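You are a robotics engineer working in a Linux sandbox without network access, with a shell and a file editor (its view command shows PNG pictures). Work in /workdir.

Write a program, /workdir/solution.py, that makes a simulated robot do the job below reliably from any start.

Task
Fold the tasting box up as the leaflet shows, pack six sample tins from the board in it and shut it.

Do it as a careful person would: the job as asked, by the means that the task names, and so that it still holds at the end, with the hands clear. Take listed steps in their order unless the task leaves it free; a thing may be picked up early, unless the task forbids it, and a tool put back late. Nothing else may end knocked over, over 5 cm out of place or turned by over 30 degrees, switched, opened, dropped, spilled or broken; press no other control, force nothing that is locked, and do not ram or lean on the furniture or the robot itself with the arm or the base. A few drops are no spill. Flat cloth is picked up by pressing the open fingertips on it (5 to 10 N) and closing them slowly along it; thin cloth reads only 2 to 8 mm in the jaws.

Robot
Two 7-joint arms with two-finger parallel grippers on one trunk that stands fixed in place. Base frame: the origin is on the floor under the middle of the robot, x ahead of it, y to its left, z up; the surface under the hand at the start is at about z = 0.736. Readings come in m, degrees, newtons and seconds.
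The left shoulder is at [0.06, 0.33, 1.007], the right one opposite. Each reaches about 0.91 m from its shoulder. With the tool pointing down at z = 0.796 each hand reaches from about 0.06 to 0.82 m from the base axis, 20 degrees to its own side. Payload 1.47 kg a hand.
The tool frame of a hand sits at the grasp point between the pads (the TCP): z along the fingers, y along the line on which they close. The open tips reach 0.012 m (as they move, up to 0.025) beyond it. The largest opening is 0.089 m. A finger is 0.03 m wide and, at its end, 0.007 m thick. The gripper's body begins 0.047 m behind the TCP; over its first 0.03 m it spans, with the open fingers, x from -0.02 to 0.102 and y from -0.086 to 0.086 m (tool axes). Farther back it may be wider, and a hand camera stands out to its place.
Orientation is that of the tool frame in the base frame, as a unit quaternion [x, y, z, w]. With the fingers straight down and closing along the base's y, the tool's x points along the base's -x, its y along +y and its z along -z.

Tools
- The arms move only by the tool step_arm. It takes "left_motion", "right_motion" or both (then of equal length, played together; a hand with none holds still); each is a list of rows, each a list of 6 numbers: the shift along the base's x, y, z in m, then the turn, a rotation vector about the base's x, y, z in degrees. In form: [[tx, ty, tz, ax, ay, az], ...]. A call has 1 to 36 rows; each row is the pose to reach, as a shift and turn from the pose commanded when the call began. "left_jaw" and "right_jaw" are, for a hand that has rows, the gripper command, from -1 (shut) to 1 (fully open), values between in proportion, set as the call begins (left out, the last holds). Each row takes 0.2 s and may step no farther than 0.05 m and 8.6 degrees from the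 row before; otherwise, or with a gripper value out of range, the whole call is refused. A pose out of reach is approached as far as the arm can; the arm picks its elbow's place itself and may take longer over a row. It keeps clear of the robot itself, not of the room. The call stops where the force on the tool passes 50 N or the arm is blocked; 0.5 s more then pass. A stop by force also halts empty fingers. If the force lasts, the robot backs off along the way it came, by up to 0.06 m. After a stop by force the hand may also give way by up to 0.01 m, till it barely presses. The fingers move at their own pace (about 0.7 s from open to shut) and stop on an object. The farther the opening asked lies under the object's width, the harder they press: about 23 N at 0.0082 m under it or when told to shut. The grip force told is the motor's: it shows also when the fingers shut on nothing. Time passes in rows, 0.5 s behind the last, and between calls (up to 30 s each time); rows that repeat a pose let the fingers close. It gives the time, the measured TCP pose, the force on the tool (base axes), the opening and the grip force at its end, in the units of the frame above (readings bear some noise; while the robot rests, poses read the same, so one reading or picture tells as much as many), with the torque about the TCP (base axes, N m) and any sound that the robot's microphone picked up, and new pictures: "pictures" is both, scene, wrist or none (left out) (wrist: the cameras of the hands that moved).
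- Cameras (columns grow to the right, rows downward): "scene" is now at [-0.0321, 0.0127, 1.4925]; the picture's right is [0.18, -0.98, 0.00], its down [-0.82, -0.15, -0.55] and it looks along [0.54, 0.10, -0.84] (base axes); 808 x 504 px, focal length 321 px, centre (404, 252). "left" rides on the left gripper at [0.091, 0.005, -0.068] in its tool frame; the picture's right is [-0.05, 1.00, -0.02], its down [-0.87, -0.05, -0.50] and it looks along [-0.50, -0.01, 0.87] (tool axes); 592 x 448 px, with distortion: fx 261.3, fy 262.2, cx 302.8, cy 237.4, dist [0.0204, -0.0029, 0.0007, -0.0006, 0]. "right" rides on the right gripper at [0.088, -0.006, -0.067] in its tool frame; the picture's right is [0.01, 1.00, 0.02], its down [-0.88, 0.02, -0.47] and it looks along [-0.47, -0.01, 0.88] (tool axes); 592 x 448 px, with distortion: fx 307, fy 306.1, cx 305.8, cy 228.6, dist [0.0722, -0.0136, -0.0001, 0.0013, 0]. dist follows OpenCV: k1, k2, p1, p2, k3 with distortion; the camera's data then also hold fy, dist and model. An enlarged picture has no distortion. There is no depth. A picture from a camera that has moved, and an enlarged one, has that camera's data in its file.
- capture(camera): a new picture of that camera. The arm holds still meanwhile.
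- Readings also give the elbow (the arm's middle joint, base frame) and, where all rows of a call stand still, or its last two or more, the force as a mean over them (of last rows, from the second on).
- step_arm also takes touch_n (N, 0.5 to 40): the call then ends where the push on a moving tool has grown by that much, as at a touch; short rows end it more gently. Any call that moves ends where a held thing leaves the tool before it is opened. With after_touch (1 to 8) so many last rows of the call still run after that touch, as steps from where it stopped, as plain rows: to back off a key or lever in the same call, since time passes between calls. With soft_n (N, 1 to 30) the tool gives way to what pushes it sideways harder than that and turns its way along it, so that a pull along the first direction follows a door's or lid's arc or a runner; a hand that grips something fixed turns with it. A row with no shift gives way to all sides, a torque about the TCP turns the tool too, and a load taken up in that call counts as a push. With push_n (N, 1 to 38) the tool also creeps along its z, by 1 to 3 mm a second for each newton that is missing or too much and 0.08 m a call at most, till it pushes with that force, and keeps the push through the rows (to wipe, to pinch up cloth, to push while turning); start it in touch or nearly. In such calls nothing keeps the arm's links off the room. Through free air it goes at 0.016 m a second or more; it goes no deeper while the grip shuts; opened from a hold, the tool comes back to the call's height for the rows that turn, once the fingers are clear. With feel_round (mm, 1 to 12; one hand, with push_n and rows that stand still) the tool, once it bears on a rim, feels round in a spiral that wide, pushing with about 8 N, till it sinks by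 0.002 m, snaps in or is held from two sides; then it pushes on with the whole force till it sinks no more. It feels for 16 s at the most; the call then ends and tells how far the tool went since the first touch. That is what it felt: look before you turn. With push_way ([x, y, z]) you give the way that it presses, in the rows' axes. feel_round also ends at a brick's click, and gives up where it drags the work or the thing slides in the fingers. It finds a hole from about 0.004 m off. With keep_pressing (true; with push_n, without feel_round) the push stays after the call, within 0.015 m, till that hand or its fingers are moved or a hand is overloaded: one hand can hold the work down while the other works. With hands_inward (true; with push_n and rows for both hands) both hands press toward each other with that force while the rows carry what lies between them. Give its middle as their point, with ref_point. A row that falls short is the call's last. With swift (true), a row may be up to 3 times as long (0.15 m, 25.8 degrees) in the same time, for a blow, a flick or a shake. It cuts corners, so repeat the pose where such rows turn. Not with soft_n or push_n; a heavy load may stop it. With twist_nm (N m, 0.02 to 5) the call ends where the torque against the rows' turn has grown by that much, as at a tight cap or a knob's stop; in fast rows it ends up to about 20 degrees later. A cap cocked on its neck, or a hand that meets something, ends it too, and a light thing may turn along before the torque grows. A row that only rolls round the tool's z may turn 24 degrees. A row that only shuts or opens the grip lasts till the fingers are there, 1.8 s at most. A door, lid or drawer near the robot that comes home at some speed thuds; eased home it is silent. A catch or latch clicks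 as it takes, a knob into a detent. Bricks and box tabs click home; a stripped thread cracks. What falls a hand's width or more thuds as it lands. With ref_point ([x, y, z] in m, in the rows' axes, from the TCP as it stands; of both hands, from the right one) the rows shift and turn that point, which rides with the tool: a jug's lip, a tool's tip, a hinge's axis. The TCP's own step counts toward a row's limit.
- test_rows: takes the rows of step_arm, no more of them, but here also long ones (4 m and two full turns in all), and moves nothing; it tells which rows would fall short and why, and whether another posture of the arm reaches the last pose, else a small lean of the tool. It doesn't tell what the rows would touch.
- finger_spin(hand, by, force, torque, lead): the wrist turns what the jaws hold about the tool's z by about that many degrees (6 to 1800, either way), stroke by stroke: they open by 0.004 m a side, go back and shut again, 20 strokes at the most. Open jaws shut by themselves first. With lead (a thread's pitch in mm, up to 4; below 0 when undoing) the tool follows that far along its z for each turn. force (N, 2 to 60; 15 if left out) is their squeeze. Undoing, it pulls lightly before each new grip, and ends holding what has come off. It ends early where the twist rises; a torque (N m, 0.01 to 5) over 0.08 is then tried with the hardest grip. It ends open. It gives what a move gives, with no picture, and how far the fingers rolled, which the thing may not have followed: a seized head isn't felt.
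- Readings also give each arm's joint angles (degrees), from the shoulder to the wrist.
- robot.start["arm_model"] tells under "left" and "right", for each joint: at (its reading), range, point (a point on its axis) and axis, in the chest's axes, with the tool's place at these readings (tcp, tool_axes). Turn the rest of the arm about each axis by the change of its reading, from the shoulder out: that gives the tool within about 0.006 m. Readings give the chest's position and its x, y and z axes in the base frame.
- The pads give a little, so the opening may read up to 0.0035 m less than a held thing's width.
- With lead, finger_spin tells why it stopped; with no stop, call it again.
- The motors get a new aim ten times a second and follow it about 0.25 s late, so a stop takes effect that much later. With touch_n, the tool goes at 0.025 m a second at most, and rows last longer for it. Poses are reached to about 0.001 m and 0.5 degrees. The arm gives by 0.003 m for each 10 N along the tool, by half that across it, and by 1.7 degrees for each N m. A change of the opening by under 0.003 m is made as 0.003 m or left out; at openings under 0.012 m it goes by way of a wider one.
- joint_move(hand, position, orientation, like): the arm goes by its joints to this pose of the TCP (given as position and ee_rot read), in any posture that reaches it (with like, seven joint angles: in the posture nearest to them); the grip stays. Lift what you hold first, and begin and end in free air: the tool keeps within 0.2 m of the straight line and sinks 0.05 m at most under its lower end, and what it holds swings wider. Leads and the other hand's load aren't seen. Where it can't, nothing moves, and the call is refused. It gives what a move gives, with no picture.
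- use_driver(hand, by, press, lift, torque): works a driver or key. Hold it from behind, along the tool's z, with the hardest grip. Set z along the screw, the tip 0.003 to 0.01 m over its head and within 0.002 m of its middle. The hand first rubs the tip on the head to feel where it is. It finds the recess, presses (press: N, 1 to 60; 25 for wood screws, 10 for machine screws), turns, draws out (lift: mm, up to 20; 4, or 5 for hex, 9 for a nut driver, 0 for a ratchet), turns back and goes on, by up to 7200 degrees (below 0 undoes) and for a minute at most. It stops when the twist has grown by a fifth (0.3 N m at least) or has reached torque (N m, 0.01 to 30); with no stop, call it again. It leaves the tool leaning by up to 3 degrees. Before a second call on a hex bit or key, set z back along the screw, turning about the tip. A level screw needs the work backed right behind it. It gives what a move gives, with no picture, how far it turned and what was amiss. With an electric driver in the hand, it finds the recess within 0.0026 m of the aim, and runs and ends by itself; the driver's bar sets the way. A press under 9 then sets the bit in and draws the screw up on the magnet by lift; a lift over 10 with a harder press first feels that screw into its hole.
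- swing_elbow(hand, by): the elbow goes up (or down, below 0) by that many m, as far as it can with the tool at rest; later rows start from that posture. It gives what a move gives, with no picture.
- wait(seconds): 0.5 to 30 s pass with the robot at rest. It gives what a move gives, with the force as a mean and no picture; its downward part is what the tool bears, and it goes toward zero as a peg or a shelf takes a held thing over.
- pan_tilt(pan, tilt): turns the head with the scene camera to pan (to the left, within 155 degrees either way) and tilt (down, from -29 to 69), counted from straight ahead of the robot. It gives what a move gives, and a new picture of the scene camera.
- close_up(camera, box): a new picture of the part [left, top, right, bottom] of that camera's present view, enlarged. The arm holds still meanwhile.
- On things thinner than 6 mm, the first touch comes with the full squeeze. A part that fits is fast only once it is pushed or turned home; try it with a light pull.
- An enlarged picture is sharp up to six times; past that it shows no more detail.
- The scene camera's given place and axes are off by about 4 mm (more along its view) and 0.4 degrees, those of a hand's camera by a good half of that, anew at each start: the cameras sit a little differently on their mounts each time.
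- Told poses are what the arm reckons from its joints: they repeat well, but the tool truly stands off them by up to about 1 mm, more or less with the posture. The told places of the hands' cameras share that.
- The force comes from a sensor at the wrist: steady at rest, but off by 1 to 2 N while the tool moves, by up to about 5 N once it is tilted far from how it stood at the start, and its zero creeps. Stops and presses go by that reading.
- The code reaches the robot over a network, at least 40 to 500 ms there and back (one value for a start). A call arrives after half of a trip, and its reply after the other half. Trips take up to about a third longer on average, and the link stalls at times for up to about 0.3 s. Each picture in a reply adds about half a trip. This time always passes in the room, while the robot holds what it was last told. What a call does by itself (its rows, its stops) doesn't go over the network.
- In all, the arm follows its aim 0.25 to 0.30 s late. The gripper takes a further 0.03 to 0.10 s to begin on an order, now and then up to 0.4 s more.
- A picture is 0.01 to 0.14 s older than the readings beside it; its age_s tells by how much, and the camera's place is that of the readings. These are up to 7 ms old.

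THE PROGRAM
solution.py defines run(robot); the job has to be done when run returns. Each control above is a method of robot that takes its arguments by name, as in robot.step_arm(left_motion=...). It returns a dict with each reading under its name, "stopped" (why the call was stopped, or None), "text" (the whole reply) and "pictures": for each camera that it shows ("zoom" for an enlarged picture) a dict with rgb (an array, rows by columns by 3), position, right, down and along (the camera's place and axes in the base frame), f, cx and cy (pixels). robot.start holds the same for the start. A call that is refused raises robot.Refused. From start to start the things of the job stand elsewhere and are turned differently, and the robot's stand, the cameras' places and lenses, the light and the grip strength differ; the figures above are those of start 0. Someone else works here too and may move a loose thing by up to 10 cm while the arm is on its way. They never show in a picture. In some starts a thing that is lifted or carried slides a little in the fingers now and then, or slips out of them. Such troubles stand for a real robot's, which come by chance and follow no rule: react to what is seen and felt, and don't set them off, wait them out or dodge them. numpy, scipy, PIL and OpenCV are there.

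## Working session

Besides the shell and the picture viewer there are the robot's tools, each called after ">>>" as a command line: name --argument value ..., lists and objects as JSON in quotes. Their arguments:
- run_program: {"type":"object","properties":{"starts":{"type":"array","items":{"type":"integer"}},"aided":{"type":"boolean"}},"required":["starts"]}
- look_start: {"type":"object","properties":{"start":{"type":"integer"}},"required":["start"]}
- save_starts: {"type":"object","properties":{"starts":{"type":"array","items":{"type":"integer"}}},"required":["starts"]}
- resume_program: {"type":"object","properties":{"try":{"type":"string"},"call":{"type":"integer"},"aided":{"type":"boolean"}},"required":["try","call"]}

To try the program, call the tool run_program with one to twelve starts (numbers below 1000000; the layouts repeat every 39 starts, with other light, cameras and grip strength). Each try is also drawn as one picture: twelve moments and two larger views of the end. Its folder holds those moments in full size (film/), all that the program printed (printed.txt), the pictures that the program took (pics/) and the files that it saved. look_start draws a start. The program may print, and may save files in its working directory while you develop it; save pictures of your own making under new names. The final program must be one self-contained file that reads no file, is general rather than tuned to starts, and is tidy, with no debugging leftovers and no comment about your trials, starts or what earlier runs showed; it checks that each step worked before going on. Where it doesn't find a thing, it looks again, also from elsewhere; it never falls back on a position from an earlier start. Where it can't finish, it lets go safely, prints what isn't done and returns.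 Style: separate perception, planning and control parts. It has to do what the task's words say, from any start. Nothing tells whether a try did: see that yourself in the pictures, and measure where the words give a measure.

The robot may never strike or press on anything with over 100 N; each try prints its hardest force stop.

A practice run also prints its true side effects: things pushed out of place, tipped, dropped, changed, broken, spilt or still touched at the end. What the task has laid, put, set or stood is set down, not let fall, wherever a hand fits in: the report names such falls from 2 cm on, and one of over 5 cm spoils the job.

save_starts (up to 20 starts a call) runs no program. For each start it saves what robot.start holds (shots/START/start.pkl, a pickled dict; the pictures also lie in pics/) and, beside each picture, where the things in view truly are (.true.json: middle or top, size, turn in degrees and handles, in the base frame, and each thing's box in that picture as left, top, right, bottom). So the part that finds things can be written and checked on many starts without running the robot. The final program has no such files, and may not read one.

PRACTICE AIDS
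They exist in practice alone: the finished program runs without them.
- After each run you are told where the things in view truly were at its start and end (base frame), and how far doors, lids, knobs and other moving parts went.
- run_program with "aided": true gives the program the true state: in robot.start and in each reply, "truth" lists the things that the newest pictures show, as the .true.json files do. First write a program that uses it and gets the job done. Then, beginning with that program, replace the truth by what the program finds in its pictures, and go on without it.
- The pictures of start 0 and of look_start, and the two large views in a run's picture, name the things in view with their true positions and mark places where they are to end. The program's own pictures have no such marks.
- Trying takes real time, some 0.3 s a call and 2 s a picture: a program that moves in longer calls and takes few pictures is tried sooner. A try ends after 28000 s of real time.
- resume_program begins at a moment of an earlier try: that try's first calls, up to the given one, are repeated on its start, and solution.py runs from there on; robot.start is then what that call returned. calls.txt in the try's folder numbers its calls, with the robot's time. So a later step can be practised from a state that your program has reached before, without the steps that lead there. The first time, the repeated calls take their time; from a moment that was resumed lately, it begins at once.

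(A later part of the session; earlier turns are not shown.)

```bash
cd /workdir && wc -l src/*.py && ls dev runs | tail -60
```

```text
  217 src/a_geometry.py
  337 src/b_perception.py
  119 src/c_planning.py
  207 src/c_ways.py
  173 src/d_control.py
  488 src/e_job.py
 1541 total
017_start2
018_start2
019_start2
020_start2
021_start2
022_start2
023_start2
024_start2
025_start13
025_start22
025_start25
026_start13
027_start17
028_start17
029_start17
030_start17
031_start17
032_start17
033_start17
034_start17
035_start17
036_start17
037_start17
038_start17
039_start17
040_start17
041_start17
042_start17
043_start17
044_start17
045_start17
046_start0
046_start14
047_start0
048_start0
048_start14
048_start4
048_start7
049_start4
050_start4
051_start4
052_start4
053_start0
053_start14
053_start4
053_start7
054_start14
055_start14
056_start14
057_start4
058_start1
058_start20
058_start4
058_start7
059_start11
059_start2
059_start26
059_start3
059_start31
059_start37
```

```bash
cd /workdir && cat src/a_geometry.py src/b_perception.py
```

```text
"""Fold the tasting box, pack six sample tins in it and shut it.

Lengths are in mm and angles in degrees. The box frame has its origin on the table under the
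middle of the box's floor, U toward the lid, V to the left of U and Z up.
"""
import re
from collections import namedtuple
from contextlib import suppress
from itertools import product

import cv2
import numpy as np
from scipy import ndimage, optimize
from scipy.spatial.transform import Rotation

# ======================================================================================
# Geometry
# ======================================================================================

U, V, Z = np.eye(3)
Pose = namedtuple("Pose", "p R")


class Failure(Exception):
    """A step of the job did not work."""


def sin(angle):
    return np.sin(np.radians(angle))


def cos(angle):
    return np.cos(np.radians(angle))


def bearing(vector):
    return np.degrees(np.arctan2(vector[1], vector[0]))


def wrap(angle):
    return (angle + 180) % 360 - 180


def unit(vector):
    return np.asarray(vector, float) / np.linalg.norm(vector)


def apart(a, b):
    """The distance between two points, seen from above."""
    return np.linalg.norm(np.subtract(a[:2], b[:2]))


def rotation(vector):
    return cv2.Rodrigues(np.radians(np.asarray(vector, float)))[0]


def turn(axis, angle):
    return rotation(unit(axis) * angle)


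def turn_between(R0, R1):
    return Rotation.from_matrix(R1 @ R0.T).as_rotvec(degrees=True)


def sweep(first, last, step):
    """Evenly spaced values from first to last, at most step apart."""
    return np.linspace(first, last, int(np.ceil(abs(last - first) / step)) + 1)


def attitude(camera, toward=U, lean=0):
    """Fingers down with the hand camera on the given side, the wrist then leant toward a side."""
    x = unit(camera)
    return turn(np.cross(Z, toward), lean) @ np.column_stack([x, np.cross(-Z, x), -Z])


class Frame:
    """An upright frame on the table."""

    def __init__(self, origin, yaw):
        self.origin, self.yaw, self.R = np.array(origin, float), yaw, turn(Z, yaw)

    def world(self, points):
        return self.origin + np.asarray(points, float) @ self.R.T

    def local(self, points):
        return (np.asarray(points, float) - self.origin) @ self.R

    def pose(self, pose):
        return Pose(self.world(pose.p), self.R @ pose.R)

    def where(self, pose, spot=(0, 0, 0)):
        return self.local(pose.p + pose.R @ np.asarray(spot, float))


OPEN = 89.0


def tip_reach(gap):
    """How far the fingertips stand beyond the tool centre point at this opening."""
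    return np.sqrt(55 ** 2 - (gap / 2 - 9) ** 2) - 30


def finger_points(gap):
    """Corner points of both fingers in the tool frame."""
    tip, half = tip_reach(gap), gap / 2
    corners = [(15, half, tip), (15, half + 6, tip), (8, half + 12.7, tip - 8),
               (15, half + 6, tip - 24), (8, half + 12.7, tip - 24)]
    return np.array([(x * a, y * b, z) for x, y, z in corners for a in (1, -1) for b in (1, -1)])


def lowest_spot(R, gap):
    points = finger_points(gap)
    height = (points @ R.T)[:, 2]
    return points[height < height.min() + 0.3].mean(0)


def pad_spot(R, side, gap):
    """The lower edge of the pad of the finger that is on the given side."""
    return np.array([0, np.sign(R[:, 1] @ side) * gap / 2, tip_reach(gap)])


class Flap:
    """A flap that lies flat at first: a point of its crease, the way it points and its length."""

    def __init__(self, u, v, out, length):
        self.crease, self.out, self.length = np.array([u, v, CARD / 2]), out, length

    def ray(self, angle):
        return self.out * cos(angle) + Z * sin(angle)


CARD = 3.0
SIDES = {1: "left", -1: "right"}
Panel = namedtuple("Panel", "parent axis outline")


def mirrored(*half):
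    return [*half, *[(u, -v) for u, v in reversed(half)]]


def cut_blank():
    """The panels of the flat blank, parents first. Each outline begins on the panel's crease."""
    panels = {
        "floor": (None, U, mirrored((-69, 86.5), (69, 86.5))),
        "front wall": ("floor", -U, mirrored((-69, 87.5), (-117.3, 87.5))),
        "rim": ("front wall", -U, mirrored((-117.3, 85), (-123.6, 85))),
        "inner wall": ("rim", -U, mirrored((-123.6, 84), (-169, 80.5))),
        "back wall": ("floor", U, mirrored((69, 87.5), (117.3, 87.5))),
        "lid": ("back wall", U, mirrored((117.3, 82.3), (246.3, 82.3))),
        "tuck": ("lid", U, mirrored((245, 77.5), (286, 66))),
    }
    for sign, side in SIDES.items():
        pieces = {
            "side": ("floor", sign * V, [(-65.5, 86.5), (-65.5, 134.7), (65.5, 134.7), (65.5, 86.5)]),
            "front ear": (f"{side} side", -U, [(-65.5, 89), (-65.5, 132.5), (-104, 132.5), (-124.7, 122), (-124.7, 89)]),
            "back ear": (f"{side} side", U, [(65.5, 89), (65.5, 132.5), (102.5, 132.5), (122, 122), (122, 89)]),
            "tab": ("inner wall", -U, [(-168.5, 32), (-172, 33), (-172, 62), (-168.5, 63)]),
            "wing": ("lid", sign * V, [(123.5, 82.3), (135, 100), (149, 112), (167, 121.7), (224.5, 121.7), (239, 82.3)]),
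        }
        for name, (parent, out, outline) in pieces.items():
            panels[f"{side} {name}"] = (parent, out, [(u, sign * v) for u, v in outline])
    return {name: Panel(parent, np.cross(out, Z), np.array([(u, v, CARD / 2) for u, v in outline]))
            for name, (parent, out, outline) in panels.items()}


PANELS = cut_blank()


FRONT_STATES = {state: dict(zip(("front wall", "rim", "inner wall"), angles)) for state, angles in {
    "flat": (0, 0, 0), "creased": (41, 6, 15), "curled": (51, 52, 66), "down": (90, 90, 90)}.items()}


class Box(Frame):
    """Where the box is, how far each panel is folded against its parent, and which panels can still swing."""

    def __init__(self, origin, yaw, folds=None, loose=()):
        super().__init__(origin, yaw)
        self.folds, self.loose = folds or dict.fromkeys(PANELS, 0.0), sorted(loose)

    def at(self, origin, yaw):
        return Box(origin, yaw, self.folds, self.loose)

    def moved(self, x, y, yaw):
        return self.at(self.origin + (x, y, 0), self.yaw + yaw)

    def bent(self, folds):
        return Box(self.origin, self.yaw, {**self.folds, **folds}, {*self.loose, *folds})

    def squared(self, names):
        return Box(self.origin, self.yaw, {**self.folds, **dict.fromkeys(names, 90.0)}, set(self.loose) - set(names))

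    @property
    def level(self):
        return self.origin[2]

    @property
    def has_tray(self):
        return self.folds["inner wall"] > 80

    def holds(self, point):
        return (np.abs(self.local(point)[:2]) < (66, 85)).all()

    def panel_poses(self):
        """For each panel, the motion that takes it from the flat blank to its place in the room."""
        poses = {None: Pose(self.origin, self.R)}
        for name, panel in PANELS.items():
            parent, crease = poses[panel.parent], panel.outline[0]
            R = parent.R @ rotation(panel.axis * self.folds[name])
            poses[name] = Pose(parent.p + (parent.R - R) @ crease, R)
        return [poses[name] for name in PANELS]

    def slabs(self):
        """The corners of each panel, on both of its faces."""
        return [p + np.vstack([panel.outline - Z * CARD / 2, panel.outline + Z * CARD / 2]) @ R.T
                for panel, (p, R) in zip(PANELS.values(), self.panel_poses())]


# ======================================================================================
# Perception
# ======================================================================================

def lookup(image, places):
    """The image's values at (column, row) places, NaN outside of it."""
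    flat = places.reshape(len(places), -1, 2).astype(np.float32)
    values = cv2.remap(image.astype(np.float32), flat, None, cv2.INTER_LINEAR, borderValue=np.nan)
    return values.reshape(places.shape[:-1])


def shadow(points, eye, level):
    """Where the rays from the eye through the points meet a level plane."""
    rays = points - eye
    return eye[:2] + rays[..., :2] * (level - eye[2]) / np.minimum(rays[..., 2:], -1e-3)


class Grid:
    """A rectangle of the table, cut into square cells."""

    def __init__(self, low, high, cell):
        self.low, self.cell = np.array(low, float), cell
        self.points = np.stack(np.meshgrid(*[np.arange(a, b, cell) for a, b in zip(low, high)]), -1)

    def at(self, image, points):
        return lookup(image, (points[..., :2] - self.low) / self.cell)

    def cover(self, shapes):
        """Marks the cells under the convex hulls of the given sets of points."""
        mask = np.zeros(self.points.shape[:2], np.uint8)
        for points in shapes:
            places = np.clip((points[:, :2] - self.low) / self.cell, -2e4, 2e4) * 16
            cv2.fillConvexPoly(mask, cv2.convexHull(places.round().astype(np.int32)), 1, shift=4)
        return mask


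TABLE = Grid((120, -520), (1080, 960), 4)


class View:
    """A picture and its camera. mount is the camera's error of place and turn, in its own axes."""

    def __init__(self, picture, mount, hiders=()):
        self.picture, self.mount, self.hiders = picture, mount, hiders
        red, green, blue = np.log(cv2.GaussianBlur(picture["rgb"].astype(np.float32), (0, 0), 0.8) + 4).transpose(2, 0, 1)
        self.warmth, self.light, self.white = red - blue, green, np.minimum(np.minimum(red, green), blue)

    def camera(self, mount=None):
        mount = self.mount if mount is None else mount
        R = np.column_stack([self.picture[axis] for axis in ("right", "down", "along")])
        return Pose(np.array(self.picture["position"]) * 1000 + R @ mount[:3], R @ rotation(mount[3:]))

    def project(self, points):
        lens, (eye, R) = self.picture, self.camera()
        x, y, depth = np.moveaxis((points - eye) @ R, -1, 0)
        x, y = (np.clip(a / np.maximum(depth, 1), -1.6, 1.6) for a in (x, y))
        k1, k2, p1, p2, k3 = np.zeros(5) if lens.get("dist") is None else lens["dist"]
        r = x * x + y * y
        radial = 1 + r * (k1 + r * (k2 + r * k3))
        x, y = x * radial + 2 * p1 * x * y + p2 * (r + 2 * x * x), y * radial + 2 * p2 * x * y + p1 * (r + 2 * y * y)
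        return np.stack([lens["cx"] + lens["f"] * x, lens["cy"] + (lens.get("fy") or lens["f"]) * y], -1) - 0.5

    def at(self, image, points, level):
        """The image's values at (x, y) points of a level plane."""
        return lookup(image, self.project(np.insert(points.astype(float), 2, level, -1)))

    def cover(self, grid, solids, level):
        """Marks the cells that lie behind the given solids."""
        eye = self.camera().p
        return grid.cover([shadow(points, eye, level) for points in solids])


class Table:
    """A map of the table top, which is known by its even grey."""

    def __init__(self, view, level):
        self.view, self.level, self.clear = view, level, None
        warmth, light = (view.at(image, TABLE.points, level) for image in (view.warmth, view.light))
        slope = sum(ndimage.gaussian_gradient_magnitude(image, 0.8) for image in (warmth, light))
        labels, count = ndimage.label(ndimage.binary_opening(slope < 0.035, iterations=2))
        x, y = np.moveaxis(TABLE.points, -1, 0)
        middle = (labels > 0) & (np.abs(x - 560) < 180) & (np.abs(y - 250) < 450)
        middle &= warmth < np.percentile(warmth[middle], 15) + 0.1
        index = np.arange(count + 1)
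        colours = np.transpose([ndimage.mean(np.nan_to_num(image), labels, index) for image in (warmth, light)])
        self.grey, self.light = colours[np.bincount(labels[middle]).argmax()]
        alike = (np.abs(colours - (self.grey, self.light)) < (0.08, 0.28)).all(1) & np.isin(index, labels[middle])
        self.bare = ndimage.binary_dilation(alike[labels], iterations=2)
        self.top = TABLE.cover([TABLE.points[self.bare]]) > 0
        self.inside = signed_distance(self.top)

    def mark_obstacles(self, box):
        """Everything on the table but the box is to be kept clear of."""
        own = ndimage.binary_dilation(self.view.cover(TABLE, box.slabs(), self.level), iterations=3)
        self.clear = signed_distance(~ndimage.binary_opening(self.top & ~self.bare & ~own, iterations=4))


def signed_distance(mask):
    return (ndimage.distance_transform_edt(mask) - ndimage.distance_transform_edt(~mask)) * TABLE.cell


class Outline:
    """What a picture tells of the box: brown card against the grey table, seen on the table's plane."""

    CONTRAST = 0.5

    def __init__(self, view, grid, level, table):
        self.view, self.grid, self.level, self.eye = view, grid, level, view.camera().p
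        warmth = view.at(view.warmth, grid.points, level)
        self.seen = np.isfinite(warmth) & (view.cover(grid, view.hiders, level) == 0)
        self.seen &= TABLE.at(table.inside, grid.points) > 0
        if table.clear is not None:
            self.seen &= TABLE.at(table.clear, grid.points) > 3
        if self.seen.sum() < 500:
            raise Failure("the box is out of sight")
        warmth -= np.percentile(warmth[self.seen], 20)
        card = np.interp(warmth / self.CONTRAST, [0.25, 0.65, 1.7, 2.1], [-1, 1, 1, 0])
        self.card = np.where(self.seen, card, 0).astype(np.float32)

    def cover(self, box):
        return self.view.cover(self.grid, box.slabs(), self.level)

    def score(self, box):
        """The area of card that this box would explain, less the bare table that it would hide."""
        return float(self.card[self.cover(box) > 0].sum()) * self.grid.cell ** 2

    def search(self, box):
        """The best place and turn anywhere on the grid for a box that is folded like this one."""
        half, best = 320, (-np.inf, box)
        patch = Grid(box.origin[:2] - half, box.origin[:2] + half + 1, self.grid.cell)
        card = np.pad(self.card, half // self.grid.cell)
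        for yaw in range(-120, 240, 4):
            shape = self.view.cover(patch, box.at(box.origin, yaw).slabs(), self.level)
            fringe = cv2.dilate(shape, np.ones((11, 11))) - shape
            pattern = (shape / shape.sum() - 0.7 * fringe / fringe.sum()).astype(np.float32)
            _, score, _, (column, row) = cv2.minMaxLoc(cv2.matchTemplate(card, pattern, cv2.TM_CCORR))
            if score > best[0]:
                best = score, box.at([*self.grid.points[row, column], self.level], yaw)
        return best[1]

    def edges(self, box, reach):
        """Points of the box's outline, and where the picture has an edge within reach of each."""
        panel, spots = EDGE_PANELS, EDGE_SPOTS
        low, high, ahead, middle = (shadow(place(box, panel, spots[:, k]), self.eye, self.level) for k in range(4))
        along = (ahead - high) / (np.linalg.norm(ahead - high, axis=1, keepdims=True) + 1e-9)
        normal = along[:, ::-1] * (1, -1)
        normal *= np.sign(((low + high - 2 * middle) * normal).sum(1, keepdims=True))
        upper = ((high - low) * normal).sum(1, keepdims=True) > 0
        point, spots = np.where(upper, high, low), np.where(upper, spots[:, 1], spots[:, 0])

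        def probe(image, offsets):
            return self.grid.at(image, point[:, None] + normal[:, None] * np.array(offsets)[:, None])

        keep = (probe(self.cover(box), (2.5, 5, 8)) < 0.5).all(1) & (probe(self.seen, (-5, 0, 5)) > 0.5).all(1)
        if keep.sum() < 20:
            raise Failure("too little of the box is in sight")
        panel, spots, point, normal, along = (a[keep] for a in (panel, spots, point, normal, along))
        blur = max(0.8, 1.3 * np.linalg.norm(box.origin - self.eye) / self.view.picture["f"])
        offsets = np.arange(-reach - 3 * blur, reach + 3 * blur, blur / 4)
        line = point[:, None] + normal[:, None] * offsets[:, None]
        profile = np.mean([self.view.at(self.view.warmth, line + k * along[:, None], self.level) for k in (-1.5, 0, 1.5)], 0)
        fall = -ndimage.gaussian_filter1d(profile / self.CONTRAST, 4, order=1, mode="nearest") * 4
        fall = np.where(np.abs(offsets) <= reach + blur, np.nan_to_num(fall), 0)
        near = np.abs(offsets - offsets[fall.argmax(1), None]) < 2 * blur
        peak = np.maximum(fall - 0.7 * fall.max(1, keepdims=True), 0) * near
        found = point + normal * (peak @ offsets / (peak.sum(1) + 1e-9))[:, None]
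        rays = (np.insert(found, 2, self.level, 1) - self.eye) @ self.view.camera().R
        return Edges(self.view, panel, spots, normal, rays, fall.max(1) > 0.1)

    def fit(self, box, span=12):
        """The box adjusted to the edges within a span of its outline, and the share of the outline that then agrees."""
        doubt = np.array([span / 10, span / 10, span / 20] + [3] * len(box.loose))

        def varied(change):
            return box.moved(*change[:3]).bent({name: box.folds[name] + c for name, c in zip(box.loose, change[3:])})

        change = np.zeros(len(doubt))
        for reach in np.geomspace(span, 3, 3):
            edges = self.edges(varied(change), reach)
            change = robust_fit(lambda c: edges.misses(varied(c)), change, doubt, reach / np.array([2, 3, 5, 5]))
        return varied(change), np.mean(edges.found & (np.abs(edges.misses(varied(change))) < 2.5))


class Edges(namedtuple("Edges", "view panel spots normal rays found")):
    """Spots of the box's panels, each with the ray on which a camera saw the edge there."""

    FRINGE = 0.4

    def misses(self, box, mount=None):
        (eye, R), level = self.view.camera(mount), box.level
        miss = shadow(eye + self.rays @ R.T, eye, level) - shadow(place(box, self.panel, self.spots), eye, level)
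        return ((miss * self.normal).sum(1) - self.FRINGE) * self.found


def edge_samples():
    """Spots along all panel edges: on the lower face, on the upper one, a step ahead, and the panel's middle."""
    panels, spots = [], []
    for index, (_, _, outline) in enumerate(PANELS.values()):
        for a, b in zip(outline, np.roll(outline, -1, 0)):
            count = int(np.linalg.norm(b - a) / 6)
            for k in range(count):
                spot, half = a + (b - a) * (k + 0.5) / count, Z * CARD / 2
                panels.append(index)
                spots.append([spot - half, spot + half, spot + half + unit(b - a), outline.mean(0)])
    return np.array(panels), np.array(spots)


EDGE_PANELS, EDGE_SPOTS = edge_samples()


def place(box, panel, spots):
    """Where spots of the flat blank, each on its panel, are in the room."""
    p, R = (np.array(part)[panel] for part in zip(*box.panel_poses()))
    return p + np.einsum("nij,nj->ni", R, spots)


def robust_fit(misses, values, doubt, scales):
    """The values, each held near 0 by its doubt, that miss least. Misses far beyond the scale hardly pull."""
    for scale in scales:
        now = misses(values)
        slopes = np.array([(misses(values + step) - now) / 0.01 for step in 0.01 * np.eye(len(values))])
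        pulls = slopes / (1 + (now / scale) ** 2)
        values = values - np.linalg.solve(pulls @ slopes.T + np.diag(doubt ** -2), pulls @ now + values / doubt ** 2)
    return values


TIN_HEIGHT, BOARD_HEIGHT = 21, 10


def find_rings(view, low, high, level):
    """The middles of the tins' lids on a level plane. A lid has a white ring round its coloured label."""
    grid = Grid(low, high, 1)
    white = view.at(view.white, grid.points, level)
    white[view.cover(grid, view.hiders, level) > 0] = np.nan
    white = cv2.GaussianBlur(white, (0, 0), 0.8)

    def around(radius):
        shifts = [np.float32([[1, 0, -radius * cos(a)], [0, 1, -radius * sin(a)]]) for a in range(0, 360, 20)]
        return np.array([cv2.warpAffine(white, shift, white.shape[::-1], borderValue=np.nan) for shift in shifts])

    sure, strength = np.zeros((2, *white.shape))
    for radius in (15, 16.5, 18):
        rim = around(radius)
        inward, outward = (np.clip(np.nan_to_num(rim - around(radius + d)), -0.1, 0.5) for d in (-4, 4.5))
        sure = np.maximum(sure, (inward > 0.1).mean(0) * ((outward > 0.05).mean(0) > 0.2))
        strength = np.maximum(strength, (inward + outward).mean(0))
    strength = cv2.GaussianBlur(strength, (0, 0), 1)
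    return list(grid.points[(sure > 0.7) & (strength > 0.2) & (strength == ndimage.maximum_filter(strength, 41))])


class Eyes:
    """Takes the pictures and finds the table, the box and the tins in them."""

    def __init__(self, robot, hiders):
        self.robot, self.hiders = robot, hiders
        self.mounts = {camera: np.zeros(6) for camera in ("scene", "left", "right")}
        self.table = None

    def view(self, camera):
        picture = self.robot.capture(camera=camera)["pictures"][camera]
        return View(picture, self.mounts[camera], self.hiders() if camera == "scene" else ())

    def zoom(self, points, margin=30):
        """An enlarged picture of the part of the scene that holds the points."""
        wide = self.table.view
        size = np.array(wide.warmth.shape[::-1])
        places = wide.project(np.vstack([points + margin * way for way in (U, -U, V, -V)]))
        half = size / 2 * np.clip((np.ptp(places, axis=0) / size).max(), 1 / 6, 1)
        middle = np.clip((places.min(0) + places.max(0)) / 2, half, size - half)
        reply = self.robot.close_up(camera="scene", box=[int(a) for a in (*(middle - half), *(middle + half))])
        return View(reply["pictures"]["zoom"], self.mounts["scene"], self.hiders())

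    def outline(self, box, view=None):
        corners = np.vstack(box.slabs() + Box(box.origin, box.yaw).slabs())
        view = view or self.zoom(corners)
        ground = shadow(corners, view.camera().p, box.level)
        return Outline(view, Grid(ground.min(0) - 40, ground.max(0) + 40, 1.5), box.level, self.table)

    def survey(self, box):
        """Map the table and find the box anywhere on it."""
        self.table = Table(self.view("scene"), box.level)
        box = Outline(self.table.view, TABLE, box.level, self.table).search(box)
        box, agreement = self.outline(box).fit(box)
        if agreement < 0.45:
            raise Failure("the box was not found")
        self.table.mark_obstacles(box)
        return box

    def track(self, box, span):
        """Where the box is now, if it has moved by less than the span; else None."""
        try:
            found, agreement = self.outline(box).fit(box, span)
        except Failure:
            return None
        return found if agreement > 0.55 and np.linalg.norm(found.origin - box.origin) < span else None

    def best_fold(self, box, choices):
        """The box with the choice of folds that suits the picture best; among like ones, the nearest to its own."""
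        outline = self.outline(box)
        return box.bent(max(choices, key=lambda folds: outline.score(box.bent(folds))
                            - 3 * max(abs(angle - box.folds[name]) for name, angle in folds.items())))

    def calibrate(self, box, views):
        """Find the cameras' errors, and with them the blank's true place, from several views of it."""
        outlines = [self.outline(box, view) for view in views]
        edges = [outline.edges(outline.fit(box)[0], 6) for outline in outlines]
        mounts = list(self.mounts.values())
        rows = [next(k for k, mount in enumerate(mounts) if mount is view.mount) for view in views]
        doubt = np.array([[20, 20, 3, 1, 1, 1], [4, 4, 6, 0.4, 0.4, 0.4], *[[2.2, 2.2, 3.3, 0.22, 0.22, 0.22]] * 2])

        def misses(values):
            (x, y, yaw, *fringe), *errors = values.reshape(4, 6)
            return np.concatenate([seen.misses(box.moved(x, y, yaw), errors[k]) - fringe[k] * seen.found
                                   for seen, k in zip(edges, rows)])

        change, *errors = robust_fit(misses, np.zeros(24), doubt.ravel() / 3, (30, 8, 4, 2, 1, 1, 1)).reshape(4, 6)
        for mount, error in zip(mounts, errors):
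            mount[:] = error
        return box.moved(*change[:3])

    def tins(self, box, middle, half, view=None):
        """Where tins stand within a rectangle: the middles of their bottoms."""
        level, low, high = box.level + BOARD_HEIGHT + TIN_HEIGHT, middle[:2] - half, middle[:2] + half
        view = view or self.zoom(np.array([(x, y, level) for x in (low[0], high[0]) for y in (low[1], high[1])]), 0)
        tins = []
        for ring in find_rings(view, low, high, level):
            if not TABLE.at(self.table.inside, ring[None]) > 0:
                continue
            on_table, in_box, on_board = (
                np.append(shadow(np.append(ring, level), view.camera().p, box.level + height + TIN_HEIGHT), box.level + height)
                for height in (0, CARD, BOARD_HEIGHT))
            circle = on_board[:2] + 42 * np.array([(cos(a), sin(a)) for a in range(0, 360, 10)])
            wood = np.mean(view.at(view.warmth, circle, on_board[2]) > self.table.grey + 0.5) > 0.25
            tins.append(in_box if box.holds(in_box) else on_board if wood else on_table)
        return tins
```

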